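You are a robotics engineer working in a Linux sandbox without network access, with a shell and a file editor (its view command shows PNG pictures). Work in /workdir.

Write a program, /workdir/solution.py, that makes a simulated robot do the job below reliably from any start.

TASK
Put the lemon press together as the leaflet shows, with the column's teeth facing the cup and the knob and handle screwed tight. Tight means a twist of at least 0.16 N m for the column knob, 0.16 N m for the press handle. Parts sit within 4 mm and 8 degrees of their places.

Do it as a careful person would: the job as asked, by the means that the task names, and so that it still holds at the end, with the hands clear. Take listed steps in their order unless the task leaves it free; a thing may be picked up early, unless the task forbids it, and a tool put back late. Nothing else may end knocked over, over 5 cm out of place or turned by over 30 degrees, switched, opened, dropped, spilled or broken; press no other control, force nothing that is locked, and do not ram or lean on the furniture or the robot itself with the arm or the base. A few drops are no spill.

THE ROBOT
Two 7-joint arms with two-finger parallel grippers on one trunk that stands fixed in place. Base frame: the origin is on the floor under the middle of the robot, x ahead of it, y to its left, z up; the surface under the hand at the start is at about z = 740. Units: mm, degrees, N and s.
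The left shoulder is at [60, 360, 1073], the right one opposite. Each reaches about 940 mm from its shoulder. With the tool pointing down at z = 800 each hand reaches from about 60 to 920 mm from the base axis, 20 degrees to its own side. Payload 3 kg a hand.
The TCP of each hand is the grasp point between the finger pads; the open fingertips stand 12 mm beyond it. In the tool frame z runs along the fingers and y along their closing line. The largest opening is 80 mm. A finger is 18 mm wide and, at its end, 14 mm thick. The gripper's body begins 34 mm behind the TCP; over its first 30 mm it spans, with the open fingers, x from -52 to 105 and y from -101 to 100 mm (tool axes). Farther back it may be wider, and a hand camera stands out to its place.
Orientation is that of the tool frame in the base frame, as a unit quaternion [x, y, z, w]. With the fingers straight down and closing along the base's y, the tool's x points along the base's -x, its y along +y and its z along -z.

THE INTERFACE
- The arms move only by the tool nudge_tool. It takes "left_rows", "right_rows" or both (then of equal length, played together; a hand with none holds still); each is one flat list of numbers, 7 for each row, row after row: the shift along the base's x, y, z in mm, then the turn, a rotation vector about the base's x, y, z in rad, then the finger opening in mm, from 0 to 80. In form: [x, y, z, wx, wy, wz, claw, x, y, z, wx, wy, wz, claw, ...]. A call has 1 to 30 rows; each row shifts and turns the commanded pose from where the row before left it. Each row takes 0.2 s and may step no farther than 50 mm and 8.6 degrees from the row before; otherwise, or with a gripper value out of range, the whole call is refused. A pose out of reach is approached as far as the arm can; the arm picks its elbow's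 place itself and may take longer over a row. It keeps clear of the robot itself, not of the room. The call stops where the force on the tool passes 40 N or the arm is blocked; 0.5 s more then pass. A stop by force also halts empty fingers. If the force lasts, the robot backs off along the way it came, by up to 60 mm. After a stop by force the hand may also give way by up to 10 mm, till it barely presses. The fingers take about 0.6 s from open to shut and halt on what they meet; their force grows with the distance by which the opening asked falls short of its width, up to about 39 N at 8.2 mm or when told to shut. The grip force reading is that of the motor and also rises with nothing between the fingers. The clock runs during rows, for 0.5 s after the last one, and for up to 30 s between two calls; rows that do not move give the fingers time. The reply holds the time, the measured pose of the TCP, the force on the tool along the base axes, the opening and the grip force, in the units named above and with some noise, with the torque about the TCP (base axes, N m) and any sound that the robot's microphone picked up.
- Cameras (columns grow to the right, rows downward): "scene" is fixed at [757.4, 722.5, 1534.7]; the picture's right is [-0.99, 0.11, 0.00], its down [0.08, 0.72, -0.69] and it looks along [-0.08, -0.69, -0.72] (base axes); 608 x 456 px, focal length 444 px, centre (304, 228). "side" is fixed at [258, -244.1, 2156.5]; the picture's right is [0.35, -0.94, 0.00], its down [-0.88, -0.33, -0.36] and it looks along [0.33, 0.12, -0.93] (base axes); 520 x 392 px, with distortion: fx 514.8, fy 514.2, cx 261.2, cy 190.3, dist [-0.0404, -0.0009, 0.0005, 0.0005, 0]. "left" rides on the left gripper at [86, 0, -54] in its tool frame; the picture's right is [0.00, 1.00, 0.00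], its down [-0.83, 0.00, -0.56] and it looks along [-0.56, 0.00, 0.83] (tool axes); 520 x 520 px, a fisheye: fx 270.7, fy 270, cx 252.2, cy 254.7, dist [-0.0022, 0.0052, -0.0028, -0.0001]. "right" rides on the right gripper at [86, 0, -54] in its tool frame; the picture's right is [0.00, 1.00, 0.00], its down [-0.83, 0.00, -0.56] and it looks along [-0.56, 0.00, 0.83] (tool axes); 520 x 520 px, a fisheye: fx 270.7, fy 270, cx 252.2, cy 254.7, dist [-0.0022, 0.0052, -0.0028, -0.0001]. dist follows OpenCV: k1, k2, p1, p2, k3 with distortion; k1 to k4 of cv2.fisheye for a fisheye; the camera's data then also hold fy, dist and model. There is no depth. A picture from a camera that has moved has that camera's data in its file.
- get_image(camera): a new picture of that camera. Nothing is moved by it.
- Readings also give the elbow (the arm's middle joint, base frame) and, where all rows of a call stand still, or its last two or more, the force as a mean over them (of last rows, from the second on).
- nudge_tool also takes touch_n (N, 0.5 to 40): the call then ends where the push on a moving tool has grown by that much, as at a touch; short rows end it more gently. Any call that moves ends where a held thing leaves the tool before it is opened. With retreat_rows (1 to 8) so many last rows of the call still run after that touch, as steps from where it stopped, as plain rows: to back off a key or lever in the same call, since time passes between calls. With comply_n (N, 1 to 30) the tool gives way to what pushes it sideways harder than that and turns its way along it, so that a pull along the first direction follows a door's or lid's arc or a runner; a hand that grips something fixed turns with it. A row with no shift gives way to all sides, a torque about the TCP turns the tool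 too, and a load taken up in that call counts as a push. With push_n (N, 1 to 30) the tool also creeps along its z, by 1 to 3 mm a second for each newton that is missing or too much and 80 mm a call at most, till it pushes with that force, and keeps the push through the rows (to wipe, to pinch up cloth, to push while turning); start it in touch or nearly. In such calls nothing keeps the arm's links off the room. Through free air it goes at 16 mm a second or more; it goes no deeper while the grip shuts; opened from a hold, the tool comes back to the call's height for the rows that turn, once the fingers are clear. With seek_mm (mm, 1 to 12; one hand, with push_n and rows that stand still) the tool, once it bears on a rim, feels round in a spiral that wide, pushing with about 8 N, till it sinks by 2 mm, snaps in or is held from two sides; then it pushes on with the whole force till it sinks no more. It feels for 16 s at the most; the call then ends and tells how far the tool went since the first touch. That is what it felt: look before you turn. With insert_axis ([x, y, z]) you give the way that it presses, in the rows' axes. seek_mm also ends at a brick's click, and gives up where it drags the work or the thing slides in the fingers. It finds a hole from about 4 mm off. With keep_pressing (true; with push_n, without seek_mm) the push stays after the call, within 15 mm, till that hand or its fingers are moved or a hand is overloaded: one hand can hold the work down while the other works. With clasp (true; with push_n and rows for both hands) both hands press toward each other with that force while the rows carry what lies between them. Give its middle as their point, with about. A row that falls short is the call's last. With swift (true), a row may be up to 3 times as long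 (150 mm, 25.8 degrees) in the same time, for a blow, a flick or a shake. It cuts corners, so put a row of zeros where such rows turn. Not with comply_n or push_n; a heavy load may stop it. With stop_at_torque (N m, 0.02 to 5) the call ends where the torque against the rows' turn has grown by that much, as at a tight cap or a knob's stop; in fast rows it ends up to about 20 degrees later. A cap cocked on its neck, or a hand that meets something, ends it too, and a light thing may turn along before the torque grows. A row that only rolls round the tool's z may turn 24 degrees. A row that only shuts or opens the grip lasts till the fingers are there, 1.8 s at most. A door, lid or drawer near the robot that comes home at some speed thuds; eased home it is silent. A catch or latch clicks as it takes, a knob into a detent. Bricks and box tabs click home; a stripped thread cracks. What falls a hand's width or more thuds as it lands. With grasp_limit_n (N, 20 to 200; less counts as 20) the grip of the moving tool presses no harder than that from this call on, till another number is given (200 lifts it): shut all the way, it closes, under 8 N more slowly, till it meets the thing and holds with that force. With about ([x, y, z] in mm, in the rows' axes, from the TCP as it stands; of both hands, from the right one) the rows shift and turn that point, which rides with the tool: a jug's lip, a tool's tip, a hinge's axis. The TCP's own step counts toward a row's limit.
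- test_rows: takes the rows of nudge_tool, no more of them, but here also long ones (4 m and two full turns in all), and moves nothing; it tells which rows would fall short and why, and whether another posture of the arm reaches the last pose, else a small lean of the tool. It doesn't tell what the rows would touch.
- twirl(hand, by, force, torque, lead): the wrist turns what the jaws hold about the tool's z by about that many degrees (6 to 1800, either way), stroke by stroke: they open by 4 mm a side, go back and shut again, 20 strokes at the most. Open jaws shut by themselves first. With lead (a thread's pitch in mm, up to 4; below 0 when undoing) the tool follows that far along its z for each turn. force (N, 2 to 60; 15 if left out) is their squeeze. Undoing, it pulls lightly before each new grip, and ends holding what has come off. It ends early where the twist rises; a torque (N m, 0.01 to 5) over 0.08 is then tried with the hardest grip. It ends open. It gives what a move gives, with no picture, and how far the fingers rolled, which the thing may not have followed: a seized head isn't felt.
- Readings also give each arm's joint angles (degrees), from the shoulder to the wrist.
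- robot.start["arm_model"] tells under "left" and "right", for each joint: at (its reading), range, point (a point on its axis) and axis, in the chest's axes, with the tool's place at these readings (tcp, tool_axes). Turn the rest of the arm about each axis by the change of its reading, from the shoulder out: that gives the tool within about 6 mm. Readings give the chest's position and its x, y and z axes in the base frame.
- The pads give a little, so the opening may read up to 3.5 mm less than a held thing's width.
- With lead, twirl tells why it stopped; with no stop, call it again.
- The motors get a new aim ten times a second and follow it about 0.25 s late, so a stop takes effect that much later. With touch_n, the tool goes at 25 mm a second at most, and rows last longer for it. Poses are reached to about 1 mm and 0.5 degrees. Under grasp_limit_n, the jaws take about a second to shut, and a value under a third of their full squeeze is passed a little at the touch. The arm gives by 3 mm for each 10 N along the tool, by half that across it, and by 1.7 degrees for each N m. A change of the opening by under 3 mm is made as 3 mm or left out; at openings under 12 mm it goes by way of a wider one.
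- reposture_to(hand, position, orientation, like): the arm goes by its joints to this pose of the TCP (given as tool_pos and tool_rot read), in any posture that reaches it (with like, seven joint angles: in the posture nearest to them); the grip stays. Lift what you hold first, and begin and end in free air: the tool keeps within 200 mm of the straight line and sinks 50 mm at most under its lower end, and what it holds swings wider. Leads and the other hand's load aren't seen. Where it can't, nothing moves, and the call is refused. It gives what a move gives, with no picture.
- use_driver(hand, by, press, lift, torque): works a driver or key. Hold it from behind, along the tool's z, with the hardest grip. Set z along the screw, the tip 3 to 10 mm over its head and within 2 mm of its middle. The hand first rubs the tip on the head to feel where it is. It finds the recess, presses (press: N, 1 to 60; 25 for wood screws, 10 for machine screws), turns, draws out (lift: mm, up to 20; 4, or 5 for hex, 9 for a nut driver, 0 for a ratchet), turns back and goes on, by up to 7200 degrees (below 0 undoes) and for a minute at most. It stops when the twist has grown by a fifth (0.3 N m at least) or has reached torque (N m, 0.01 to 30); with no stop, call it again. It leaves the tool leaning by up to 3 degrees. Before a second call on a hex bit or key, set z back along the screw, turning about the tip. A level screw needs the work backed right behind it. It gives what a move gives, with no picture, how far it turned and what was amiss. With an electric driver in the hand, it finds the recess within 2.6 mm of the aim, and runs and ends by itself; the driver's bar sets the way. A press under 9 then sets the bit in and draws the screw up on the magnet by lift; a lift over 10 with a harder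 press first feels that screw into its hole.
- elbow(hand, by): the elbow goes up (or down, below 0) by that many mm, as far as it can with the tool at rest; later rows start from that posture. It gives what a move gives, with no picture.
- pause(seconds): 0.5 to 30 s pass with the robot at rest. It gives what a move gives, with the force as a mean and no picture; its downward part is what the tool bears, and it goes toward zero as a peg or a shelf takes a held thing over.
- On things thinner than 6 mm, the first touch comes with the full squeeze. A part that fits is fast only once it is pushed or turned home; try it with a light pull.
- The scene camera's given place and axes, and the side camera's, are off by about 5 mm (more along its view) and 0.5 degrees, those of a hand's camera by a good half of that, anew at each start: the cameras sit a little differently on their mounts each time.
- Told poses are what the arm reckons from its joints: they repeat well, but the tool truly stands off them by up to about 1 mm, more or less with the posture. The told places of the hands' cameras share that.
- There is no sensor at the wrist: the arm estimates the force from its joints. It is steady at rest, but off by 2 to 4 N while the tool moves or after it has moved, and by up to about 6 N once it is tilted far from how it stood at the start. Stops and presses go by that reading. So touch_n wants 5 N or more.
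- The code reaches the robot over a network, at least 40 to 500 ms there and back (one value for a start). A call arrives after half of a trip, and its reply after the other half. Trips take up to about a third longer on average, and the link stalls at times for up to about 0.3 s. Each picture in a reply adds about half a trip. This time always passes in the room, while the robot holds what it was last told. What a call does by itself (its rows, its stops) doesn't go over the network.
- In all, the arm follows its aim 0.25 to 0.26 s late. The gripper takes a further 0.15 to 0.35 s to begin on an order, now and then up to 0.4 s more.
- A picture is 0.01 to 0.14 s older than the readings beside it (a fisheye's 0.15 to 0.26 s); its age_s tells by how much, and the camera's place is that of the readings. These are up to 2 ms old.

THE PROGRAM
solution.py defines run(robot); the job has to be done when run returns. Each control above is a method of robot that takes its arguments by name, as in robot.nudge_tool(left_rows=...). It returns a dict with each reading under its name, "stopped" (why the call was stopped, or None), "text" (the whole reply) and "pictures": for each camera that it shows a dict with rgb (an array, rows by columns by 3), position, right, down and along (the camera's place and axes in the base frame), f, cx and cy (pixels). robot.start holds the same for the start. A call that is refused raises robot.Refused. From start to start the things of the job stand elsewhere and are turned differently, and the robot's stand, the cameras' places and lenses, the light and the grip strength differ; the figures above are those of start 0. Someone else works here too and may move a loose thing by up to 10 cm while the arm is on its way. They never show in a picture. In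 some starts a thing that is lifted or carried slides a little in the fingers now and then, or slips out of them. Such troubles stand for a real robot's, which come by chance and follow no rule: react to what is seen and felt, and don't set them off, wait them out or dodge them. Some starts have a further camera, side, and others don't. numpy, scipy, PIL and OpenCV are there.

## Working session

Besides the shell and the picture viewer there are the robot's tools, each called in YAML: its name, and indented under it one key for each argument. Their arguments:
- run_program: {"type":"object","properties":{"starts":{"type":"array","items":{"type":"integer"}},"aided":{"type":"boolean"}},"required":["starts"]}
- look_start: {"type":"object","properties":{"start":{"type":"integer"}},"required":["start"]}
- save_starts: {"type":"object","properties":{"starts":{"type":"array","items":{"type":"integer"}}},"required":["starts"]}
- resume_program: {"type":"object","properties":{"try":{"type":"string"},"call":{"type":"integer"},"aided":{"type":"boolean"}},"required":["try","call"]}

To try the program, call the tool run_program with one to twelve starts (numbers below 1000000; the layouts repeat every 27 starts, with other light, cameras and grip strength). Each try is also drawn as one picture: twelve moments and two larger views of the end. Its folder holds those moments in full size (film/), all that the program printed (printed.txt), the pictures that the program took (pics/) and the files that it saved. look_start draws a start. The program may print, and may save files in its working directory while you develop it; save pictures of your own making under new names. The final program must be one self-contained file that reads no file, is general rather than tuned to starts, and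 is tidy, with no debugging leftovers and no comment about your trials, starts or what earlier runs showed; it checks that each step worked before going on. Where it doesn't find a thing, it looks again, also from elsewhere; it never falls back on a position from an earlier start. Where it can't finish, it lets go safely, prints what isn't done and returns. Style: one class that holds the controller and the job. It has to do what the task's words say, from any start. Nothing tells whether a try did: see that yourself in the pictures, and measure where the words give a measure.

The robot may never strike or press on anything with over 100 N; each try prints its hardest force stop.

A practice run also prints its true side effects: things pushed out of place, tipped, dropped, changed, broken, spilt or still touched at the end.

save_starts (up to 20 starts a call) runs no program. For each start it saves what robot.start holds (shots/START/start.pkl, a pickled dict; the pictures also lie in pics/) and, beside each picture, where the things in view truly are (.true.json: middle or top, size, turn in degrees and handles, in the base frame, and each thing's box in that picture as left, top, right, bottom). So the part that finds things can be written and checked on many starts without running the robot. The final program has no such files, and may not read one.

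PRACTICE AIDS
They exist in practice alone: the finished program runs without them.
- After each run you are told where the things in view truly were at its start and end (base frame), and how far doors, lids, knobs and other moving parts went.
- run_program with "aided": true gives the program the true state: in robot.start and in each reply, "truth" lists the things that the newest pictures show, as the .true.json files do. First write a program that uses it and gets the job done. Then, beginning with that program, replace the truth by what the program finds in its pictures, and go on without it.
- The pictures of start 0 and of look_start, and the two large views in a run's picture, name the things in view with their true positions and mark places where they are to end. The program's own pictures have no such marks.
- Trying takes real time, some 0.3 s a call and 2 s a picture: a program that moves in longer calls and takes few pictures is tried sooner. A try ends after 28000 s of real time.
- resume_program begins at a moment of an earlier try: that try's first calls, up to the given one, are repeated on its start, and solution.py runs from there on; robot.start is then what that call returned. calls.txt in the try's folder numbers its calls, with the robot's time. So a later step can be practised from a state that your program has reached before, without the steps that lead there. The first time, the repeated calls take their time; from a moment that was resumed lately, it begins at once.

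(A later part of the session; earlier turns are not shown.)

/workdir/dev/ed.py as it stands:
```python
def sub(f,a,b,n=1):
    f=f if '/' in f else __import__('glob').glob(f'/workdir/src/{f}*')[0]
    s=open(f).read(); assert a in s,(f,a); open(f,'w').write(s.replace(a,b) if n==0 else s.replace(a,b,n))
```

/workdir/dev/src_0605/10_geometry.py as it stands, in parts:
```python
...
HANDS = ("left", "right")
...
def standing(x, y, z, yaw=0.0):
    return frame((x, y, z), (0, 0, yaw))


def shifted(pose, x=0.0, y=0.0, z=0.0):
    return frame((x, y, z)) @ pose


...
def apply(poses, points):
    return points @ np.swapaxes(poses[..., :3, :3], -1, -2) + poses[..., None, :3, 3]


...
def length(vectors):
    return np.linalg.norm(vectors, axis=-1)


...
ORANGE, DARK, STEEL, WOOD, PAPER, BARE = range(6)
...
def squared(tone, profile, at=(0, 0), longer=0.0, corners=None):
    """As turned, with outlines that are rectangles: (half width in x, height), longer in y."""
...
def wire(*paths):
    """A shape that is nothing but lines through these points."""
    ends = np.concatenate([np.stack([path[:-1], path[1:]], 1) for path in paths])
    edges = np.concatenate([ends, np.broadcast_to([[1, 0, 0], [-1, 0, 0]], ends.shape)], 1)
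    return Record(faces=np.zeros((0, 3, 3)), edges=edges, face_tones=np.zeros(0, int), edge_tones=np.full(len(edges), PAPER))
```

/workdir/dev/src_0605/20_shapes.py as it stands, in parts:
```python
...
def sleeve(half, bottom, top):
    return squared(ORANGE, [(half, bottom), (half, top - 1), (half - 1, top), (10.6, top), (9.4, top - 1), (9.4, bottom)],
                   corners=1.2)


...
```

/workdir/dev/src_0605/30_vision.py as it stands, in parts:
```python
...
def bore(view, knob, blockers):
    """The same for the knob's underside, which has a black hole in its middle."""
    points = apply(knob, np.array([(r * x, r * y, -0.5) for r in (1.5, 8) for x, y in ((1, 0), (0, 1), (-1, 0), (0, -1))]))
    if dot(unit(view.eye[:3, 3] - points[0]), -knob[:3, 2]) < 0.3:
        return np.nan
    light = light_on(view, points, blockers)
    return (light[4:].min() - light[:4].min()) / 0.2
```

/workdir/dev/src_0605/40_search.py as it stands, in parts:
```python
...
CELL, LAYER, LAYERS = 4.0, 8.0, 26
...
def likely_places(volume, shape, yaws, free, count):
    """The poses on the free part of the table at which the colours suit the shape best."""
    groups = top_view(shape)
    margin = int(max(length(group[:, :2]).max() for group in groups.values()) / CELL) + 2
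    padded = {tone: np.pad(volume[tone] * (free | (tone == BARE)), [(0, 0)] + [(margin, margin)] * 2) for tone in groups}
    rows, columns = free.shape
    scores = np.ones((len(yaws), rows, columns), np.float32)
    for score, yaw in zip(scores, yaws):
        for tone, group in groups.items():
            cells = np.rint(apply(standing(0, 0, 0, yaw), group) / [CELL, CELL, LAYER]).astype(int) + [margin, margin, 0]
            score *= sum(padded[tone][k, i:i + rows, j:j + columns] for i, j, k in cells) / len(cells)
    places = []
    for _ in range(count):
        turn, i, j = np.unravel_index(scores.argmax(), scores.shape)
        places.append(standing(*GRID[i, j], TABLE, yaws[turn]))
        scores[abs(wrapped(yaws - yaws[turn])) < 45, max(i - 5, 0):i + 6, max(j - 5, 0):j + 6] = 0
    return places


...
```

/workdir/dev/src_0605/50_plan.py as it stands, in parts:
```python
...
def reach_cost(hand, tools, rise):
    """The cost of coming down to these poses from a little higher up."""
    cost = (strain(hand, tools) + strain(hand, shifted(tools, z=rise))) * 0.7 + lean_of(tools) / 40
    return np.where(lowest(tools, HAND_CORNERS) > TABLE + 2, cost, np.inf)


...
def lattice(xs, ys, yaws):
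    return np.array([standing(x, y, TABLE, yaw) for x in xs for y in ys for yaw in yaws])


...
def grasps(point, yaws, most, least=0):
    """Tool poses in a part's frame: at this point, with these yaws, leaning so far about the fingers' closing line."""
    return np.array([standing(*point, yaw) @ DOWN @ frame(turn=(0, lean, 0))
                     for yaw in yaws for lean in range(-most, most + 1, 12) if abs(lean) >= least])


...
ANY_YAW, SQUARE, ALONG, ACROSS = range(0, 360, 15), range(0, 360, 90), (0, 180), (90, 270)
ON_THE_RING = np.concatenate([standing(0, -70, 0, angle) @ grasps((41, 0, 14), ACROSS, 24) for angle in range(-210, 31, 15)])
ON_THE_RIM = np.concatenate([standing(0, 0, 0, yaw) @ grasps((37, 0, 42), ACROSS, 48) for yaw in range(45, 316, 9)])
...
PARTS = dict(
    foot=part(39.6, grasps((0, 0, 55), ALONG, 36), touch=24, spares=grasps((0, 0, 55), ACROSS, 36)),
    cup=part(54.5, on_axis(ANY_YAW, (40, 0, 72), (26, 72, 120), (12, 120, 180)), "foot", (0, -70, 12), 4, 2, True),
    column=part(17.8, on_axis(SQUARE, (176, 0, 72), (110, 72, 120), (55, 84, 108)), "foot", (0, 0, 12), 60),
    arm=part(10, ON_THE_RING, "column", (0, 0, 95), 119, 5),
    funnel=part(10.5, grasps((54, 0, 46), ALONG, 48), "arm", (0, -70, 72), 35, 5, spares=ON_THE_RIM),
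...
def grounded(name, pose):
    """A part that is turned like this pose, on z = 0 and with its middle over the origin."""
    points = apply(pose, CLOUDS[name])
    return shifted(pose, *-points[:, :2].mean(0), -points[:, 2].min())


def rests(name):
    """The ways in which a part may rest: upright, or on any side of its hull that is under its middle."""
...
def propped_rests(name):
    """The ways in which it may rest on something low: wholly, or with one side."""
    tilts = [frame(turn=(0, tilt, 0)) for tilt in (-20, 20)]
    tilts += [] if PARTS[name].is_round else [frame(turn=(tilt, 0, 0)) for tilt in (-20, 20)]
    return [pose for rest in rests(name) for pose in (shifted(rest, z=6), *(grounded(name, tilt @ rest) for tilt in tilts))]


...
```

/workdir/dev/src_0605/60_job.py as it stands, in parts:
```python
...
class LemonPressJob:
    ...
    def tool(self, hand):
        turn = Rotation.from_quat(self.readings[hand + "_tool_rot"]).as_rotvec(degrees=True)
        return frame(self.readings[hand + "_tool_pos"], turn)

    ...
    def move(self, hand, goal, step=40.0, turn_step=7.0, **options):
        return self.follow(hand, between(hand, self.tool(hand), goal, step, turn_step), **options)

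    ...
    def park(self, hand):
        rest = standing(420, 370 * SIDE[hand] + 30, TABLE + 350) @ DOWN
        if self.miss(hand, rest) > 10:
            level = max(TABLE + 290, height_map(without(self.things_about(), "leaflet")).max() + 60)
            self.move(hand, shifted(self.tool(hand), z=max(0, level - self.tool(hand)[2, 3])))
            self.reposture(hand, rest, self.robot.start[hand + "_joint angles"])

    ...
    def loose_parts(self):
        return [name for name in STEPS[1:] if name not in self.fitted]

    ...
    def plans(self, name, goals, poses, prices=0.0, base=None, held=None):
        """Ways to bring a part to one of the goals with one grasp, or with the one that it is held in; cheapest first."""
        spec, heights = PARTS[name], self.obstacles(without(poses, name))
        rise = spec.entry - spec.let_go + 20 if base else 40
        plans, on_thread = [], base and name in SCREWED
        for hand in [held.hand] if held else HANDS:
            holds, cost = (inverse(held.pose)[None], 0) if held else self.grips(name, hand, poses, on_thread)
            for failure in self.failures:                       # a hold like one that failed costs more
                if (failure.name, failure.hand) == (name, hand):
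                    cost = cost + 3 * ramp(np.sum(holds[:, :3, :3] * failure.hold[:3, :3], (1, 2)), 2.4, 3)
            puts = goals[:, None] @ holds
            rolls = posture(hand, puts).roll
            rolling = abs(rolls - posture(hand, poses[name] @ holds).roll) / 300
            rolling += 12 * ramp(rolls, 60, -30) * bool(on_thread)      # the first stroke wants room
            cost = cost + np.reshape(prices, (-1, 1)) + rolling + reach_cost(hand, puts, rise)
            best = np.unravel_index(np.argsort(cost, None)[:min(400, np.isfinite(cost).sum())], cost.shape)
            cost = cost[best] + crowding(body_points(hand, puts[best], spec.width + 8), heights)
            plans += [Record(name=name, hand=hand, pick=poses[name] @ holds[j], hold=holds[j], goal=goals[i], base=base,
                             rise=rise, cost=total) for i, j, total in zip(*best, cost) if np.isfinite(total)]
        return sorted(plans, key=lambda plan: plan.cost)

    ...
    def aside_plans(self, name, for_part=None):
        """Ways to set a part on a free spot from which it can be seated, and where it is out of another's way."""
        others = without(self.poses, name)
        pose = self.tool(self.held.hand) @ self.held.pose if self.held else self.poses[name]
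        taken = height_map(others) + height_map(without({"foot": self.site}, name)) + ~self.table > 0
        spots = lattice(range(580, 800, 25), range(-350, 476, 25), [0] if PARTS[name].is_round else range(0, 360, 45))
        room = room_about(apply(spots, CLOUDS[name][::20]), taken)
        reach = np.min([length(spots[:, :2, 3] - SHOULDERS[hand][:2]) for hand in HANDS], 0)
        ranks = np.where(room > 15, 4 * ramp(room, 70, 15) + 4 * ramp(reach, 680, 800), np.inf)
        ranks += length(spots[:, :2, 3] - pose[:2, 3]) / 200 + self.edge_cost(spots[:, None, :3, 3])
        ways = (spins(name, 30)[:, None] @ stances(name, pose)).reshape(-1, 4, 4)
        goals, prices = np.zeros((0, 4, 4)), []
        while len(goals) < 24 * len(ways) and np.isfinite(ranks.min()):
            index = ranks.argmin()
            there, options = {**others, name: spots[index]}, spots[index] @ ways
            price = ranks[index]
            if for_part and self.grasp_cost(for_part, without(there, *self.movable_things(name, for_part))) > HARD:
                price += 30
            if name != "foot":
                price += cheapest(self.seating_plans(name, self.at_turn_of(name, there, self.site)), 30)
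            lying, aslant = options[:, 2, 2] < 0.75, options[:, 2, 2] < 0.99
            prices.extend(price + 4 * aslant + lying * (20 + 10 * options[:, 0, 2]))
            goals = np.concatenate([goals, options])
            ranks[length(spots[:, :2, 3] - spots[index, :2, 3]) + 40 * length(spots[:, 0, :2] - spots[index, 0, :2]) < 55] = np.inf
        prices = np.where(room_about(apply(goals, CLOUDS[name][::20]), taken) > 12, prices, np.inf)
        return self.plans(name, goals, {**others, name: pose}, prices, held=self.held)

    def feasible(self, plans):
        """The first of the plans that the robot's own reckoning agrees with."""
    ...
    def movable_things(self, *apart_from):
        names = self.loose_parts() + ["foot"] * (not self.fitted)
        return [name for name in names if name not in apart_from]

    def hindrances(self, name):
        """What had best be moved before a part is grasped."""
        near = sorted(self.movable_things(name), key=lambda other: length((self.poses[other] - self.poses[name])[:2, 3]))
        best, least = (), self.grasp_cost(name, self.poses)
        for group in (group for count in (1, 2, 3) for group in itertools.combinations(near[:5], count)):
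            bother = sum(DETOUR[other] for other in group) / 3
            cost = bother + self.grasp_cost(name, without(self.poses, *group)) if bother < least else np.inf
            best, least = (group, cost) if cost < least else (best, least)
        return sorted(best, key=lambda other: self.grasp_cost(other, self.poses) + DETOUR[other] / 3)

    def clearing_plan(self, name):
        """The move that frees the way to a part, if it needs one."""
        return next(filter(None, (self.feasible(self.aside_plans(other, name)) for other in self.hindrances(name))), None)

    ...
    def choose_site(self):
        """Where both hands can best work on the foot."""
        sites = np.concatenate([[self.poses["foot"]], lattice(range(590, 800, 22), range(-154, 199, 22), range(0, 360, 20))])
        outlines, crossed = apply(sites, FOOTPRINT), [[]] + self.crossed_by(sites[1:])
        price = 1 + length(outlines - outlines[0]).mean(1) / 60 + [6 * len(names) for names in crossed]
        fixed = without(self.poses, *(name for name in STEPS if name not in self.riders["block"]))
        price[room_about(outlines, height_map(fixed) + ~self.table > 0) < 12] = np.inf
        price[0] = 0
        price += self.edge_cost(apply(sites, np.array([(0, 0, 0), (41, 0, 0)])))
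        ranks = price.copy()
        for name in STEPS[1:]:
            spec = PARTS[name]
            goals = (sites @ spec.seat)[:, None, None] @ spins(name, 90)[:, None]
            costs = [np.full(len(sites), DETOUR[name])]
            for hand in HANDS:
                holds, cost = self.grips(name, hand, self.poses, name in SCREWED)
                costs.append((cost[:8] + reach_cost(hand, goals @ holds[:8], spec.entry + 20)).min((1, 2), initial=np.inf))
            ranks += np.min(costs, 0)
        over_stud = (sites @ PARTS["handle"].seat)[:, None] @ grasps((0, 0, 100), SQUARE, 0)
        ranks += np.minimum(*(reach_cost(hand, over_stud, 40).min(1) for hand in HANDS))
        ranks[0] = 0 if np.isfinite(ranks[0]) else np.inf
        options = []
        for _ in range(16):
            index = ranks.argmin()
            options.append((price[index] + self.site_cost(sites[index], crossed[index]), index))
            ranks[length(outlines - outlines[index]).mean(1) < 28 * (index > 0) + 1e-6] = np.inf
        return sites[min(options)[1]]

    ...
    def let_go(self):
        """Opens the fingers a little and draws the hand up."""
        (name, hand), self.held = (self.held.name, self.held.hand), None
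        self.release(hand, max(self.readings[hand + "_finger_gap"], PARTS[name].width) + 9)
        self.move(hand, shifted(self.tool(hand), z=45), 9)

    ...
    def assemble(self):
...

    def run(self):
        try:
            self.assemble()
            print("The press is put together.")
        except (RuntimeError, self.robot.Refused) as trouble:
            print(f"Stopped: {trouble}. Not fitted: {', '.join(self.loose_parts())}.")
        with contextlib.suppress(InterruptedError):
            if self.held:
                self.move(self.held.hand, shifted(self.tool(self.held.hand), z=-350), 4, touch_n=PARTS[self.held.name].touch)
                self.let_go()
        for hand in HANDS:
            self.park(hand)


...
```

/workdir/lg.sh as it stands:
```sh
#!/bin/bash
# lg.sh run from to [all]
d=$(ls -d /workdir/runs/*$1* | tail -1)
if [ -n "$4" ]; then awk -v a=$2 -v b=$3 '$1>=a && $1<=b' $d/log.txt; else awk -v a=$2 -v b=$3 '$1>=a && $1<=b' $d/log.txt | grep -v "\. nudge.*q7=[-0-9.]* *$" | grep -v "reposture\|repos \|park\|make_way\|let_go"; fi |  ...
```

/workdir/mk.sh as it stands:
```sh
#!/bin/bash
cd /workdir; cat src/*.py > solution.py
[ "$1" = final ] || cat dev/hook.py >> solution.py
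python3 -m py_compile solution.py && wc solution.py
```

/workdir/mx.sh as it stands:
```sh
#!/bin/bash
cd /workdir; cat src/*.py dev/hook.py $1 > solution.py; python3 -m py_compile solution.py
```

```bash
cd /workdir; python3 - <<'E'
import sys; sys.path.insert(0,'dev')
from ed import sub
sub('10','''    return Record(faces=np.zeros((0, 3, 3)), edges=edges, face_tones=np.zeros(0, int), edge_tones=np.full(len(edges), PAPER))''',
'''    return Record(faces=np.zeros((0, 3, 3)), face_tones=np.zeros(0, int),
                  edges=edges, edge_tones=np.full(len(edges), PAPER))''')
sub('20','''    return squared(ORANGE, [(half, bottom), (half, top - 1), (half - 1, top), (10.6, top), (9.4, top - 1), (9.4, bottom)],
                   corners=1.2)''','''    profile = [(half, bottom), (half, top - 1), (half - 1, top), (10.6, top), (9.4, top - 1), (9.4, bottom)]
    return squared(ORANGE, profile, corners=1.2)''')
sub('30','''    points = apply(knob, np.array([(r * x, r * y, -0.5) for r in (1.5, 8) for x, y in ((1, 0), (0, 1), (-1, 0), (0, -1))]))''',
'''    cross = (1, 0), (0, 1), (-1, 0), (0, -1)
    points = apply(knob, np.array([(radius * x, radius * y, -0.5) for radius in (1.5, 8) for x, y in cross]))''')
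sub('40','''    padded = {tone: np.pad(volume[tone] * (free | (tone == BARE)), [(0, 0)] + [(margin, margin)] * 2) for tone in groups}''',
'''    border = (0, 0), (margin, margin), (margin, margin)
    padded = {tone: np.pad(volume[tone] * (free | (tone == BARE)), border) for tone in groups}''')
sub('40','''            cells = np.rint(apply(standing(0, 0, 0, yaw), group) / [CELL, CELL, LAYER]).astype(int) + [margin, margin, 0]''',
'''            cells = np.rint(apply(spin(yaw), group) / [CELL, CELL, LAYER]).astype(int) + [margin, margin, 0]''')
sub('10','''def shifted(pose,''','''def spin(yaw):
    return standing(0, 0, 0, yaw)


def shifted(pose,''')
sub('50','''ON_THE_RING = np.concatenate([standing(0, -70, 0, angle) @ grasps((41, 0, 14), ACROSS, 24) for angle in range(-210, 31, 15)])''',
'''ON_THE_RING = np.concatenate([standing(0, -70, 0, yaw) @ grasps((41, 0, 14), ACROSS, 24)
                              for yaw in range(-210, 31, 15)])''')
sub('50','''    return [pose for rest in rests(name) for pose in (shifted(rest, z=6), *(grounded(name, tilt @ rest) for tilt in tilts))]''',
'''    return [pose for rest in rests(name)
            for pose in (shifted(rest, z=6), *(grounded(name, tilt @ rest) for tilt in tilts))]''')
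sub('60','''"""Ways to bring a part to one of the goals with one grasp, or with the one that it is held in; cheapest first."""''',
'''"""Ways to bring a part to one of the goals with one grasp, or with the one it is held in; cheapest first."""''')
sub('60','''            ranks[length(spots[:, :2, 3] - spots[index, :2, 3]) + 40 * length(spots[:, 0, :2] - spots[index, 0, :2]) < 55] = np.inf''',
'''            apart = spots - spots[index]
            ranks[length(apart[:, :2, 3]) + 40 * length(apart[:, 0, :2]) < 55] = np.inf''')
sub('60','''        near = sorted(self.movable_things(name), key=lambda other: length((self.poses[other] - self.poses[name])[:2, 3]))''',
'''        place = self.poses[name][:2, 3]
        near = sorted(self.movable_things(name), key=lambda other: length(self.poses[other][:2, 3] - place))''')
sub('60','''        return next(filter(None, (self.feasible(self.aside_plans(other, name)) for other in self.hindrances(name))), None)''',
'''        plans = (self.feasible(self.aside_plans(other, name)) for other in self.hindrances(name))
        return next(filter(None, plans), None)''')
sub('60','''        sites = np.concatenate([[self.poses["foot"]], lattice(range(590, 800, 22), range(-154, 199, 22), range(0, 360, 20))])''',
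'''        sites = np.array([self.poses["foot"], *lattice(range(590, 800, 22), range(-154, 199, 22), range(0, 360, 20))])''')
sub('60','''                costs.append((cost[:8] + reach_cost(hand, goals @ holds[:8], spec.entry + 20)).min((1, 2), initial=np.inf))''',
'''                cost = cost[:8] + reach_cost(hand, goals @ holds[:8], spec.entry + 20)
                costs.append(cost.min((1, 2), initial=np.inf))''')
import re,glob
for f in glob.glob('src/*.py'):
    s=open(f).read()
    # standing(0, 0, 0, X) -> spin(X)
    out='';i=0
    key='standing(0, 0, 0, '
    while True:
        j=s.find(key,i)
        if j<0: out+=s[i:];break
        if s[:j].endswith('def spin(yaw):\n    return '): out+=s[i:j+len(key)]; i=j+len(key); continue
        out+=s[i:j]+'spin('; i=j+len(key)
    open(f,'w').write(out)
sub('60','''    def run(self):
        try:
            self.assemble()
            print("The press is put together.")
        except (RuntimeError, self.robot.Refused) as trouble:
            print(f"Stopped: {trouble}. Not fitted: {', '.join(self.loose_parts())}.")
        with contextlib.suppress(InterruptedError):
            if self.held:
                self.move(self.held.hand, shifted(self.tool(self.held.hand), z=-350), 4, touch_n=PARTS[self.held.name].touch)
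                self.let_go()
        for hand in HANDS:
            self.park(hand)
''','''    def withdraw(self):
        """Lowers what is still held till it touches, lets go of it, and takes both hands away."""
        with contextlib.suppress(InterruptedError, self.robot.Refused):
            if self.held:
                hand = self.held.hand
                self.move(hand, shifted(self.tool(hand), z=-350), 4, touch_n=PARTS[self.held.name].touch)
                self.let_go()
        for hand in HANDS:
            with contextlib.suppress(self.robot.Refused):
                self.park(hand)

    def run(self):
        try:
            self.assemble()
            print("The press is put together.")
        except Exception as trouble:                            # whatever it is, the hands must end empty and clear
            print(f"Stopped: {trouble}. Not fitted: {', '.join(self.loose_parts())}.")
        self.withdraw()
''')
E
awk 'length>120{print FILENAME": "FNR": "length": "$0}' src/*.py; grep -n "spin(" src/*.py | cut -c1-150; grep -n "\bspin\b *=" src/*.py dev/hook.py
```

```text
src/10_geometry.py:32:def spin(yaw):
src/40_search.py:91:            cells = np.rint(apply(spin(yaw), group) / [CELL, CELL, LAYER]).astype(int) + [margin, margin, 0]
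src/50_plan.py:148:ON_THE_RIM = np.concatenate([spin(yaw) @ grasps((37, 0, 42), ACROSS, 48) for yaw in range(45, 316, 9)])
src/50_plan.py:170:    funnel=[spin(yaw) for yaw in (-40, -27, -14, 14, 27, 40)],
src/50_plan.py:171:    strainer=[spin(yaw) @ pose for yaw in range(0, 360, 24) for pose in (
src/50_plan.py:178:    return np.array([spin(yaw) for yaw in range(0, 360 if PARTS[name].is_round else 1, pitch)])
src/50_plan.py:215:    lying = spin(-math.degrees(math.atan2(pose[1, 2], pose[0, 2]))) @ pose
src/60_job.py:258:                self.orient(name, views, teeth, [spin(yaw) for yaw in SQUARE])
src/60_job.py:276:        spun = [pose @ spin(yaw) for yaw in range(-most, most + 1, 7)]
src/60_job.py:313:        places = [self.poses["block"] @ spin(yaw) @ IN_BLOCK[name] @ lean for yaw in ALONG for lean in leans]
src/60_job.py:615:            turned_seats = seat_of(name, self.poses) @ np.array([spin(yaw) for yaw in SQUARE])
src/60_job.py:721:        axis = axis @ spin(120 - posture(hand, axis @ plan.hold).roll)
```

```bash
cd /workdir; ./mk.sh; export OMP_NUM_THREADS=1; cd dev; timeout 500 python3 t51.py 047_start84 2>&1 | tail -5
```

```text
 1679 10636 90038 solution.py
start84 leaf 73/48 s55 ERR4,0|foot 68/32 s74|bloc 67/45 s81|arm 72/61 s85|head 71/35 s74|stra 84/38 s89|funn 64/32 s73|cup 64/30 s78|spri 59/35 s82|knob 90/33 s100
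```

run_program:
  starts: [96,97,98,99,100,101,102,103,104,105,106,107]
  aided: true

```text
start 96: the program ran to its end; ended at 1245 s after 729 calls; force stops 0; side effects: none; picture: runs/049_start96/film.png
truly, at the start (base frame, mm): press foot middle [912.0, 135.0, 776.0], turned 94.0 degrees; juice cup middle [802.0, 472.0, 766.0], turned 58.0 degrees; toothed column middle [805.0, 365.0, 847.0], turned 0.0 degrees; ring arm middle [670.0, 281.0, 753.0], turned 101.0 degrees; juice funnel middle [641.0, -291.0, 764.0], turned 37.0 degrees; strainer cone middle [774.0, -235.0, 758.0], turned 13.0 degrees; return spring middle [652.0, 162.0, 758.0], turned -12.0 degrees; press head middle [716.0, -31.0, 763.0], turned -164.0 degrees; column knob middle [593.0, 116.0, 750.0], turned -21.0 degrees; press handle middle [805.0, 290.0, 833.0], turned -90.0 degrees; press leaflet middle [984.0, -180.0, 873.0], turned -90.0 degrees
truly, at the end (base frame, mm): press foot middle [672.0, 34.0, 776.0], turned -40.0 degrees; juice cup middle [656.0, 14.0, 778.0], turned 18.0 degrees; toothed column middle [701.0, 68.0, 853.0], turned -40.0 degrees; ring arm middle [669.0, 31.0, 848.0], turned -40.0 degrees; juice funnel middle [664.0, 7.0, 836.0], turned -40.0 degrees; strainer cone middle [654.0, 12.0, 867.0], turned 18.0 degrees; return spring middle [702.0, 67.0, 880.0], turned -22.0 degrees; press head middle [680.0, 29.0, 920.0], turned -41.0 degrees; column knob middle [701.0, 67.0, 952.0], turned 14.0 degrees; press handle middle [731.0, 38.0, 991.0], turned -115.0 degrees
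The press is put together.
calls 729 wall 1359s aside:head | aside:foot

start 97: the program ran to its end; ended at 1531 s after 841 calls; force stops 0; side effects: none; picture: runs/049_start97/film.png
truly, at the start (base frame, mm): press foot middle [733.0, -21.0, 776.0], turned -92.0 degrees; juice cup middle [827.0, 407.0, 766.0], turned 22.0 degrees; toothed column middle [909.0, 234.0, 847.0], turned -29.0 degrees; ring arm middle [710.0, 227.0, 753.0], turned 81.0 degrees; juice funnel middle [663.0, -433.0, 764.0], turned -25.0 degrees; strainer cone middle [796.0, -435.0, 758.0], turned 91.0 degrees; return spring middle [586.0, 338.0, 758.0], turned -70.0 degrees; press head middle [745.0, -246.0, 763.0], turned -17.0 degrees; column knob middle [661.0, -124.0, 750.0], turned -117.0 degrees; press handle middle [872.0, 168.0, 833.0], turned -119.0 degrees
truly, at the end (base frame, mm): press foot middle [678.0, 6.0, 776.0], turned -100.0 degrees; juice cup middle [654.0, 9.0, 778.0], turned -20.0 degrees; toothed column middle [722.0, -2.0, 853.0], turned -100.0 degrees; ring arm middle [674.0, 6.0, 848.0], turned -100.0 degrees; juice funnel middle [651.0, -1.0, 837.0], turned -100.0 degrees; strainer cone middle [652.0, 10.0, 868.0], turned 126.0 degrees; return spring middle [722.0, -2.0, 880.0], turned -95.0 degrees; press head middle [677.0, -4.0, 920.0], turned -101.0 degrees; column knob middle [721.0, -3.0, 952.0], turned -52.0 degrees; press handle middle [711.0, -44.0, 991.0], turned -140.0 degrees
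Looking again: the cup slipped out of the fingers.
Looking again: the spring slipped out of the fingers.
Looking again: the handle slipped out of the fingers.
The press is put together.
calls 841 wall 1528s aside:foot | !!@65 | !!@304 | aside:handle | !!@665

start 98: the program ran to its end; ended at 1270 s after 755 calls; force stops 0; side effects: none; picture: runs/049_start98/film.png
truly, at the start (base frame, mm): press foot middle [720.0, 50.0, 776.0], turned -88.0 degrees; juice cup middle [646.0, 465.0, 766.0], turned -146.0 degrees; toothed column middle [789.0, 328.0, 847.0], turned -5.0 degrees; ring arm middle [652.0, 227.0, 753.0], turned -159.0 degrees; juice funnel middle [692.0, -388.0, 764.0], turned 70.0 degrees; strainer cone middle [782.0, -140.0, 758.0], turned 73.0 degrees; return spring middle [910.0, 203.0, 758.0], turned 68.0 degrees; press head middle [643.0, -112.0, 763.0], turned -25.0 degrees; column knob middle [683.0, -243.0, 750.0], turned -57.0 degrees; press handle middle [782.0, 253.0, 833.0], turned -95.0 degrees; drying block middle [786.0, 293.0, 764.0], turned -95.0 degrees
truly, at the end (base frame, mm): press foot middle [657.0, 37.0, 776.0], turned -80.0 degrees; juice cup middle [633.0, 33.0, 778.0], turned 105.0 degrees; toothed column middle [702.0, 45.0, 853.0], turned -82.0 degrees; ring arm middle [653.0, 37.0, 848.0], turned -81.0 degrees; juice funnel middle [634.0, 23.0, 837.0], turned -81.0 degrees; strainer cone middle [632.0, 35.0, 868.0], turned 81.0 degrees; return spring middle [701.0, 45.0, 880.0], turned 64.0 degrees; press head middle [661.0, 30.0, 921.0], turned -83.0 degrees; column knob middle [702.0, 44.0, 952.0], turned -33.0 degrees; press handle middle [706.0, 3.0, 991.0], turned -127.0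 degrees
Looking again: the cup slipped out of the fingers.
The press is put together.
calls 755 wall 1373s aside:foot | !!@65 | aside:handle

start 99: the program ran to its end; ended at 1358 s after 731 calls; force stops 0; side effects: none; picture: runs/049_start99/film.png
truly, at the start (base frame, mm): press foot middle [757.0, 133.0, 776.0], turned -62.0 degrees; juice cup middle [801.0, 505.0, 766.0], turned 54.0 degrees; toothed column middle [813.0, 366.0, 847.0], turned 0.0 degrees; ring arm middle [673.0, 356.0, 753.0], turned 96.0 degrees; juice funnel middle [642.0, -288.0, 764.0], turned 84.0 degrees; strainer cone middle [810.0, -73.0, 758.0], turned -22.0 degrees; return spring middle [920.0, 312.0, 758.0], turned 54.0 degrees; press head middle [671.0, -69.0, 763.0], turned 43.0 degrees; column knob middle [789.0, -358.0, 750.0], turned 92.0 degrees; press handle middle [813.0, 291.0, 833.0], turned -90.0 degrees; press leaflet middle [984.0, -180.0, 873.0], turned -90.0 degrees
truly, at the end (base frame, mm): press foot middle [657.0, 110.0, 776.0], turned -180.0 degrees; juice cup middle [657.0, 135.0, 778.0], turned 24.0 degrees; toothed column middle [657.0, 66.0, 853.0], turned 179.0 degrees; ring arm middle [658.0, 114.0, 848.0], turned 179.0 degrees; juice funnel middle [647.0, 136.0, 837.0], turned 179.0 degrees; strainer cone middle [659.0, 137.0, 868.0], turned -38.0 degrees; return spring middle [659.0, 65.0, 880.0], turned 46.0 degrees; press head middle [649.0, 109.0, 920.0], turned 178.0 degrees; column knob middle [657.0, 66.0, 952.0], turned 121.0 degrees; press handle middle [616.0, 69.0, 991.0], turned -137.0 degrees
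The press is put together.
calls 731 wall 1382s aside:foot | aside:handle

start 100: the program ran to its end; ended at 1306 s after 721 calls; force stops 0; side effects: none; picture: runs/049_start100/film.png
truly, at the start (base frame, mm): press foot middle [706.0, 72.0, 776.0], turned 68.0 degrees; juice cup middle [717.0, 510.0, 766.0], turned 21.0 degrees; toothed column middle [775.0, 330.0, 847.0], turned -8.0 degrees; ring arm middle [635.0, 280.0, 753.0], turned -160.0 degrees; juice funnel middle [763.0, -333.0, 764.0], turned 7.0 degrees; strainer cone middle [894.0, 125.0, 758.0], turned 31.0 degrees; return spring middle [904.0, 280.0, 758.0], turned -49.0 degrees; press head middle [786.0, -112.0, 763.0], turned 86.0 degrees; column knob middle [609.0, -60.0, 750.0], turned 116.0 degrees; press handle middle [764.0, 255.0, 833.0], turned -98.0 degrees; drying block middle [770.0, 295.0, 764.0], turned -98.0 degrees
truly, at the end (base frame, mm): press foot middle [700.0, 89.0, 776.0], turned -179.0 degrees; juice cup middle [700.0, 113.0, 778.0], turned -9.0 degrees; toothed column middle [700.0, 44.0, 853.0], turned 180.0 degrees; ring arm middle [701.0, 93.0, 848.0], turned 180.0 degrees; juice funnel middle [690.0, 114.0, 837.0], turned 179.0 degrees; strainer cone middle [702.0, 115.0, 868.0], turned 1.0 degrees; return spring middle [700.0, 45.0, 880.0], turned -79.0 degrees; press head middle [691.0, 87.0, 920.0], turned 179.0 degrees; column knob middle [700.0, 45.0, 952.0], turned 101.0 degrees; press handle middle [659.0, 47.0, 991.0], turned -121.0 degrees
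The press is put together.
calls 721 wall 1296s aside:strainer | aside:foot

start 101: the program ran to its end; ended at 1942 s after 1025 calls; force stops 1, the hardest at 47 N; side effects: none; picture: runs/049_start101/film.png
truly, at the start (base frame, mm): press foot middle [727.0, 48.0, 776.0], turned -91.0 degrees; juice cup middle [624.0, 420.0, 766.0], turned 75.0 degrees; toothed column middle [879.0, 243.0, 847.0], turned 7.0 degrees; ring arm middle [651.0, 212.0, 753.0], turned -34.0 degrees; juice funnel middle [704.0, -297.0, 764.0], turned 165.0 degrees; strainer cone middle [791.0, -170.0, 758.0], turned -99.0 degrees; return spring middle [781.0, 160.0, 758.0], turned 6.0 degrees; press head middle [679.0, -133.0, 763.0], turned -6.0 degrees; column knob middle [578.0, -94.0, 750.0], turned 86.0 degrees; press handle middle [888.0, 169.0, 833.0], turned -83.0 degrees
truly, at the end (base frame, mm): press foot middle [679.0, 30.0, 776.0], turned -100.0 degrees; juice cup middle [655.0, 35.0, 778.0], turned 167.0 degrees; toothed column middle [723.0, 23.0, 853.0], turned -101.0 degrees; ring arm middle [675.0, 32.0, 848.0], turned -101.0 degrees; juice funnel middle [653.0, 26.0, 837.0], turned -101.0 degrees; strainer cone middle [656.0, 37.0, 868.0], turned -97.0 degrees; return spring middle [723.0, 22.0, 880.0], turned -51.0 degrees; press head middle [680.0, 22.0, 921.0], turned -102.0 degrees; column knob middle [723.0, 23.0, 952.0], turned 91.0 degrees; press handle middle [713.0, -18.0, 991.0], turned -117.0 degrees
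Looking again: the foot is not where it was.
Looking again: the cup slipped out of the fingers.
Looking again: the funnel slipped out of the fingers.
Looking again: the funnel slipped out of the fingers.
Looking again: the head slipped out of the fingers.
Looking again: the column is not where it was.
The press is put together.
calls 1025 wall 2094s aside:foot | !!@25 | aside:foot | !!@92 | STOP@153:the force on the tool pass | !!@267 | !!@311 | aside:funnel | !!@514 | !!@561 | aside:head | aside:handle

start 102: the program ran to its end; ended at 1842 s after 901 calls; force stops 0; side effects: none; picture: runs/049_start102/film.png
truly, at the start (base frame, mm): press foot middle [665.0, -23.0, 776.0], turned 97.0 degrees; juice cup middle [625.0, 435.0, 766.0], turned 109.0 degrees; toothed column middle [790.0, 315.0, 847.0], turned 14.0 degrees; ring arm middle [625.0, 170.0, 753.0], turned 127.0 degrees; juice funnel middle [736.0, -497.0, 764.0], turned -39.0 degrees; strainer cone middle [838.0, 102.0, 758.0], turned -81.0 degrees; return spring middle [809.0, -68.0, 758.0], turned 139.0 degrees; press head middle [759.0, -236.0, 763.0], turned 138.0 degrees; column knob middle [634.0, -444.0, 750.0], turned 0.0 degrees; press handle middle [809.0, 242.0, 833.0], turned -76.0 degrees; drying block middle [799.0, 281.0, 764.0], turned -76.0 degrees
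truly, at the end (base frame, mm): press foot middle [666.0, -22.0, 776.0], turned 97.0 degrees; juice cup middle [691.0, -20.0, 778.0], turned 71.0 degrees; toothed column middle [621.0, -28.0, 853.0], turned 96.0 degrees; ring arm middle [670.0, -22.0, 848.0], turned 97.0 degrees; juice funnel middle [690.0, -9.0, 837.0], turned 96.0 degrees; strainer cone middle [692.0, -21.0, 868.0], turned 150.0 degrees; return spring middle [621.0, -29.0, 880.0], turned 160.0 degrees; press head middle [663.0, -14.0, 920.0], turned 95.0 degrees; column knob middle [622.0, -28.0, 952.0], turned -141.0 degrees; press handle middle [619.0, 14.0, 991.0], turned -100.0 degrees
Looking again: the head slipped out of the fingers.
Looking again: the knob slipped out of the fingers.
Looking again: the knob is not where it was put.
The press is put together.
calls 901 wall 1746s aside:funnel | !!@305 | !!@389 | aside:knob | !!@477 | aside:knob

start 103: the program ran to its end; ended at 1274 s after 731 calls; force stops 0; side effects: none; picture: runs/049_start103/film.png
truly, at the start (base frame, mm): press foot middle [696.0, 68.0, 776.0], turned -98.0 degrees; juice cup middle [919.0, 387.0, 766.0], turned -31.0 degrees; toothed column middle [809.0, 393.0, 847.0], turned -9.0 degrees; ring arm middle [645.0, 264.0, 753.0], turned 95.0 degrees; juice funnel middle [699.0, -330.0, 764.0], turned 141.0 degrees; strainer cone middle [820.0, -193.0, 758.0], turned 100.0 degrees; return spring middle [763.0, 198.0, 758.0], turned -127.0 degrees; press head middle [693.0, -113.0, 763.0], turned -86.0 degrees; column knob middle [629.0, -223.0, 750.0], turned 138.0 degrees; press handle middle [798.0, 319.0, 833.0], turned -99.0 degrees; press leaflet middle [981.0, -203.0,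 873.0], turned -91.0 degrees
truly, at the end (base frame, mm): press foot middle [658.0, 52.0, 776.0], turned -100.0 degrees; juice cup middle [633.0, 56.0, 778.0], turned -56.0 degrees; toothed column middle [701.0, 44.0, 853.0], turned -101.0 degrees; ring arm middle [653.0, 53.0, 848.0], turned -100.0 degrees; juice funnel middle [632.0, 46.0, 837.0], turned -99.0 degrees; strainer cone middle [633.0, 57.0, 868.0], turned 120.0 degrees; return spring middle [701.0, 44.0, 880.0], turned -138.0 degrees; press head middle [657.0, 43.0, 920.0], turned -101.0 degrees; column knob middle [701.0, 44.0, 952.0], turned 158.0 degrees; press handle middle [691.0, 3.0, 991.0], turned -132.0 degrees
The press is put together.
calls 731 wall 1338s aside:foot | aside:column

start 104: the program ran to its end; ended at 1172 s after 678 calls; force stops 0; side effects: none; picture: runs/049_start104/film.png
truly, at the start (base frame, mm): press foot middle [709.0, -20.0, 776.0], turned -86.0 degrees; juice cup middle [745.0, 462.0, 766.0], turned -81.0 degrees; toothed column middle [921.0, 232.0, 847.0], turned 19.0 degrees; ring arm middle [738.0, 191.0, 753.0], turned 34.0 degrees; juice funnel middle [642.0, -358.0, 764.0], turned 98.0 degrees; strainer cone middle [750.0, -184.0, 758.0], turned -18.0 degrees; return spring middle [829.0, 343.0, 758.0], turned -139.0 degrees; press head middle [616.0, -208.0, 763.0], turned -87.0 degrees; column knob middle [759.0, -301.0, 750.0], turned -161.0 degrees; press handle middle [945.0, 161.0, 833.0], turned -71.0 degrees; press leaflet middle [918.0, -196.0, 873.0], turned -89.0 degrees
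truly, at the end (base frame, mm): press foot middle [710.0, -20.0, 776.0], turned -86.0 degrees; juice cup middle [684.0, -22.0, 778.0], turned -123.0 degrees; toothed column middle [754.0, -17.0, 853.0], turned -87.0 degrees; ring arm middle [705.0, -19.0, 848.0], turned -87.0 degrees; juice funnel middle [685.0, -31.0, 837.0], turned -87.0 degrees; strainer cone middle [683.0, -20.0, 868.0], turned -15.0 degrees; return spring middle [754.0, -17.0, 880.0], turned -166.0 degrees; press head middle [712.0, -28.0, 921.0], turned -88.0 degrees; column knob middle [754.0, -17.0, 952.0], turned -54.0 degrees; press handle middle [754.0, -59.0, 991.0], turned -89.0 degrees
The press is put together.
calls 678 wall 1236s aside:handle

start 105: the program ran to its end; ended at 1269 s after 772 calls; force stops 0; side effects: none; picture: runs/049_start105/film.png
truly, at the start (base frame, mm): press foot middle [754.0, 83.0, 776.0], turned -92.0 degrees; juice cup middle [618.0, 342.0, 766.0], turned -110.0 degrees; toothed column middle [929.0, 266.0, 847.0], turned 9.0 degrees; ring arm middle [803.0, 421.0, 753.0], turned 110.0 degrees; juice funnel middle [704.0, -313.0, 764.0], turned 25.0 degrees; strainer cone middle [635.0, 235.0, 758.0], turned 33.0 degrees; return spring middle [746.0, 280.0, 758.0], turned 42.0 degrees; press head middle [701.0, -132.0, 763.0], turned 96.0 degrees; column knob middle [722.0, -220.0, 750.0], turned -72.0 degrees; press handle middle [941.0, 192.0, 833.0], turned -81.0 degrees; drying block middle [935.0, 231.0, 764.0], turned -81.0 degrees; press leaflet middle [924.0, -232.0, 873.0], turned -94.0 degrees
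truly, at the end (base frame, mm): press foot middle [642.0, 68.0, 776.0], turned -20.0 degrees; juice cup middle [634.0, 45.0, 778.0], turned -115.0 degrees; toothed column middle [657.0, 110.0, 853.0], turned -21.0 degrees; ring arm middle [640.0, 64.0, 848.0], turned -21.0 degrees; juice funnel middle [643.0, 41.0, 836.0], turned -21.0 degrees; strainer cone middle [632.0, 44.0, 867.0], turned -2.0 degrees; return spring middle [658.0, 110.0, 880.0], turned 20.0 degrees; press head middle [651.0, 66.0, 920.0], turned -21.0 degrees; column knob middle [657.0, 109.0, 952.0], turned -48.0 degrees; press handle middle [696.0, 92.0, 991.0], turned -141.0 degrees
Looking again: the strainer is not where it was.
The press is put together.
calls 772 wall 1383s aside:foot | !!@53 | aside:spring | aside:handle

start 106: the program ran to its end; ended at 1186 s after 682 calls; force stops 0; side effects: none; picture: runs/049_start106/film.png
truly, at the start (base frame, mm): press foot middle [756.0, 7.0, 776.0], turned -62.0 degrees; juice cup middle [575.0, 376.0, 766.0], turned -2.0 degrees; toothed column middle [778.0, 240.0, 847.0], turned -12.0 degrees; ring arm middle [619.0, 222.0, 753.0], turned 130.0 degrees; juice funnel middle [717.0, -430.0, 764.0], turned 32.0 degrees; strainer cone middle [780.0, -243.0, 758.0], turned -175.0 degrees; return spring middle [837.0, 361.0, 758.0], turned 80.0 degrees; press head middle [653.0, -200.0, 763.0], turned -106.0 degrees; column knob middle [817.0, -319.0, 750.0], turned 23.0 degrees; press handle middle [763.0, 167.0, 833.0], turned -102.0 degrees; press leaflet middle [976.0, -322.0, 873.0], turned -89.0 degrees; tap arm middle [630.0, 880.0, 750.0], turned -82.0 degrees; fountain lid middle [715.0, 780.0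, 758.0], turned -90.0 degrees
truly, at the end (base frame, mm): press foot middle [663.0, 23.0, 776.0], turned -20.0 degrees; juice cup middle [655.0, 0.0, 778.0], turned -36.0 degrees; toothed column middle [679.0, 65.0, 853.0], turned -21.0 degrees; ring arm middle [662.0, 20.0, 848.0], turned -21.0 degrees; juice funnel middle [664.0, -4.0, 837.0], turned -21.0 degrees; strainer cone middle [654.0, 0.0, 868.0], turned -167.0 degrees; return spring middle [679.0, 65.0, 880.0], turned 43.0 degrees; press head middle [672.0, 22.0, 921.0], turned -23.0 degrees; column knob middle [679.0, 65.0, 952.0], turned 152.0 degrees; press handle middle [717.0, 48.0, 991.0], turned -113.0 degrees
The press is put together.
calls 682 wall 1238s aside:foot

start 107: the program ran to its end; ended at 1193 s after 722 calls; force stops 0; side effects: none; picture: runs/049_start107/film.png
truly, at the start (base frame, mm): press foot middle [745.0, 80.0, 776.0], turned -90.0 degrees; juice cup middle [685.0, 423.0, 766.0], turned 171.0 degrees; toothed column middle [843.0, 365.0, 847.0], turned -13.0 degrees; ring arm middle [648.0, 280.0, 753.0], turned 131.0 degrees; juice funnel middle [775.0, -360.0, 764.0], turned 47.0 degrees; strainer cone middle [809.0, -55.0, 758.0], turned 121.0 degrees; return spring middle [903.0, 193.0, 758.0], turned 26.0 degrees; press head middle [662.0, -156.0, 763.0], turned 179.0 degrees; column knob middle [651.0, -354.0, 750.0], turned -136.0 degrees; press handle middle [826.0, 292.0, 833.0], turned -103.0 degrees; fountain lid middle [715.0, 880.0, 758.0], turned -90.0 degrees; tap arm middle [630.0, 980.0, 750.0], turned -82.0 degrees; press leaflet middle [977.0, -171.0, 873.0], turned -90.0 degrees
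truly, at the end (base frame, mm): press foot middle [664.0, 86.0, 776.0], turned -160.0 degrees; juice cup middle [656.0, 111.0, 778.0], turned 146.0 degrees; toothed column middle [679.0, 44.0, 853.0], turned -161.0 degrees; ring arm middle [664.0, 91.0, 848.0], turned -161.0 degrees; juice funnel middle [647.0, 107.0, 837.0], turned -161.0 degrees; strainer cone middle [657.0, 112.0, 867.0], turned 51.0 degrees; return spring middle [681.0, 44.0, 880.0], turned 4.0 degrees; press head middle [657.0, 82.0, 920.0], turned -162.0 degrees; column knob middle [679.0, 45.0, 952.0], turned -102.0 degrees; press handle middle [640.0, 34.0, 991.0], turned -131.0 degrees
The press is put together.
calls 722 wall 1302s aside:foot | aside:handle
```

```bash
cd /workdir; W=230 ./lg.sh 049_start101 140 175 all | grep -v " fit m" | cut -c1-230
```

```text
 140 278.7 . nudge l (658.6,34.3,847.4 y3.5 t45.1) g54.6/35 F[0.0, 1.0, -0.7] T[-0.1, -0.06, -0.04] q7=51.5 
 141 280.0 . nudge l (657.7,34.5,819.6 y3.2 t45.7) g54.6/35 F[-0.6, 0.1, -0.5] T[0.03, 0.05, 0.12] q7=52.6 
 142 280.0 locate_held [v142] = None inhand [37. 0.5 30.6] world(653.8,34.1,771.8 y4.7 t0.6) ERR(-1.0,-0.9,1.5 y-156) truetilt 1 z770.0
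 142 280.0 locate foot [v142] [1.50 0.80 0.70 1.20] = 0.53 (724.5,21.5,739.6 y-100.4 t1.5) ERR(1.8,0.3,-2.1 y-0) truetilt 0 z740.0
 143 282.6 . nudge l (660.6,35.7,811.5 y3.5 t45.2) g54.6/35 F[0.3, 1.3, -2.3] T[-0.11, -0.12, -0.01] q7=52.6 
 144 284.1 . nudge l (660.7,34.7,806.2 y3.5 t45.2) g54.6/35 F[0.2, 0.8, -1.2] T[-0.06, -0.12, -0.07] q7=52.7 {'touch_n': 7} STOP row 4 (left hand): TOUCH
 145 285.9 . pause l (660.7,34.8,806.3 y3.6 t45.2) g54.6/35 F[-0.2, 0.9, -1.0] T[-0.06, -0.11, -0.07] q7=52.8 {'seconds': 1} 
 146 285.9 locate_held [v146] = None inhand [37.2 0.5 30.5] world(656.2,33.5,758.4 y4.7 t1.6) ERR(-1.4,0.0,0.7 y-156) truetilt 2 z757.0
 147 287.5 . nudge l (660.0,35.6,810.6 y3.6 t45.2) g54.6/35 F[-0.2, 1.3, -1.8] T[-0.17, 0.0, -0.09] q7=52.5 
 148 288.8 . nudge l (660.2,35.9,848.4 y3.4 t45.3) g54.6/35 F[-0.6, 1.4, -0.5] T[-0.1, -0.07, -0.13] q7=50.4 
 149 290.7 . nudge l (662.5,41.1,822.4 y3.6 t45.5) g6.9/35 F[2.2, 8.9, 6.5] T[0.25, -0.15, -0.16] q7=51.3 STOP row 3 (left hand): the held thing left the tool; the commanded pose is now the measured one 
 150 292.5 . pause l (662.0,41.0,822.5 y3.6 t45.7) g6.7/35 F[3.0, 9.3, 6.9] T[0.34, -0.2, -0.13] q7=51.4 {'seconds': 1} 
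 151 292.5 locate_held [v151] = None inhand [37.2 0.5 30.5] world(657.9,40.2,774.6 y4.9 t0.8) ERR(1.1,15.4,26.2 y-173) truetilt 22 z748.0
 151 292.5 locate foot [v151] [1.50 0.80 0.70 1.20] = 0.47 (724.0,21.3,739.4 y-100.1 t1.5) ERR(1.3,-0.1,-2.3 y-0) truetilt 0 z740.0
 152 295.3 . nudge l (663.6,41.2,821.9 y4.0 t45.4) g6.7/35 F[1.3, 23.0, 29.6] T[0.57, -0.27, -0.21] q7=51.2 
 153 296.3 . nudge l (664.8,44.6,822.1 y3.7 t45.4) g5.7/35 F[-0.7, 7.7, 3.9] T[0.15, 0.04, -0.02] q7=50.9 STOP row 2 (left hand): the force on the tool passed its limit at 47 N (the readings are from after the stop); the commanded
 154 298.0 . pause l (664.6,44.5,821.9 y3.7 t45.4) g5.7/35 F[-0.5, 7.6, 3.0] T[0.18, 0.01, -0.01] q7=50.9 {'seconds': 1} 
 155 299.2 . nudge l (664.7,46.3,820.5 y3.6 t45.3) g5.3/35 F[-1.3, 3.8, -0.7] T[0.22, -0.05, 0.08] q7=50.7 {'touch_n': 7} STOP row 2 (left hand): TOUCH
 156 300.9 . pause l (664.7,46.4,820.5 y3.6 t45.3) g5.3/35 F[-1.4, 3.8, -0.6] T[0.23, -0.03, 0.08] q7=50.7 {'seconds': 1} 
 157 300.9 locate_held [v157] = None inhand [46.8 2.3 48.2] world(666.0,48.2,753.3 y5.1 t4.2) ERR(5.1,20.9,2.5 y-173) truetilt 18 z749.0
 157 300.9 < lower = (655.3,33.9,752.4 y4.9 t1.5) cpu4
 157 300.9 > let_go 
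 158 304.2 . nudge l (664.8,47.4,820.6 y3.4 t45.1) g5.2/21 F[-0.2, 3.2, 0.6] T[0.11, 0.03, 0.01] q7=50.5 
 159 305.6 . nudge l (664.3,46.3,821.0 y3.4 t45.3) g7.6/1 F[0.2, 2.0, 3.1] T[0.04, 0.07, 0.15] q7=50.5 
 160 307.6 . nudge l (665.2,46.7,820.9 y3.6 t45.2) g64.0/0 F[-0.5, -0.5, -1.0] T[0.08, -0.19, 0.1] q7=50.6 
 161 309.5 . nudge l (664.5,44.5,866.0 y3.8 t45.2) g64.0/0 F[-0.5, -0.2, -0.9] T[0.03, -0.04, -0.01] q7=48.4 
 161 309.5 < let_go = None 
 162 310.9 . nudge l (667.6,-6.0,866.2 y3.8 t45.2) g64.0/0 F[-0.1, -0.2, -0.1] T[-0.04, -0.07, -0.01] q7=50.6 
 164 312.9 . nudge l (661.2,94.6,865.5 y3.7 t45.4) g64.0/0 F[0.8, 1.7, -0.7] T[-0.15, -0.07, -0.1] q7=45.0 
 166 318.5 . nudge l (696.7,134.6,934.9 y-97.9 t0.1) g79.9/0 F[-1.8, 0.8, 0.5] T[-0.09, -0.08, -0.01] q7=-58.1 
 168 322.0 . nudge l (589.5,81.1,936.0 y-28.0 t0.1) g79.9/0 F[0.4, -0.2, 0.3] T[0.08, 0.02, -0.06] q7=14.6 
 170 325.5 . nudge l (603.4,-39.1,933.7 y42.1 t0.3) g79.9/0 F[-0.2, 0.1, -0.3] T[0.07, 0.11, -0.02] q7=90.0 
 171 325.5 > park left
 172 327.4 . nudge l (603.9,-39.1,1030.7 y42.1 t0.2) g79.9/0 F[-0.6, -0.7, 0.7] T[0.0, 0.01, -0.04] q7=87.9 
 173 330.5 . repos l (420.0,400.1,1090.2 y0.2 t0.2) g79.9/0 F[-0.8, 0.2, 0.9] T[-0.04, -0.15, 0.01] q7=-5.9 {'position': [420.0, 400.0, 1090.0], 'like': [4.4, -11.0, 3.7, 130.7, 0.8, 60.2, 7.6], 'orientation': [0.0, 1.0, 0.0, 0.0]
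 173 330.5 < park = None 
 173 330.5 locate cup [v163 v165 v167 v169 v171] [1.50 1.50 2 2] 16 = 0.67 (654.6,33.7,752.5 y4.9 t1.0) ERR(-0.8,-1.4,0.1 y-162) truetilt 0 z752.0
 173 330.5 > take_stock [v163 v165 v167 v169 v171]
 173 330.5 < take_stock = None cup
 173 330.5 < carry_out = None cpu5
 173 330.5 hindrances column = [] 
 174 330.5 feasible [<column left cost 1.6 goal(724.2,21.6,751.4 y-100.1 t1.5) hold(0.0,0.0,176.0 y0.0 t24.0)> = <column left cost 1.6 goal(724.2,21.6,751.4 y-100.1 t1.5) hold(0.0,0.0,176.0 y0.0 t24.0)> 
 174 330.5 next_plan = <column left cost 1.6 goal(724.2,21.6,751.4 y-100.1 t1.5) hold(0.0,0.0,176.0 y0.0 t24.0)> 
 174 330.5 > carry_out <column left cost 1.6 goal(724.2,21.6,751.4 y-100.1 t1.5) hold(0.0,0.0,176.0 y0.0 t24.0)>
 174 330.5 > grasp <column left cost 1.6 goal(724.2,21.6,751.4 y-100.1 t1.5) hold(0.0,0.0,176.0 y0.0 t24.0)>
 175 335.9 . nudge l (879.1,241.6,976.0 y6.4 t23.8) g40.0/0 F[-2.1, 0.7, -1.6] T[-0.06, -0.29, -0.02] q7=22.7 
```

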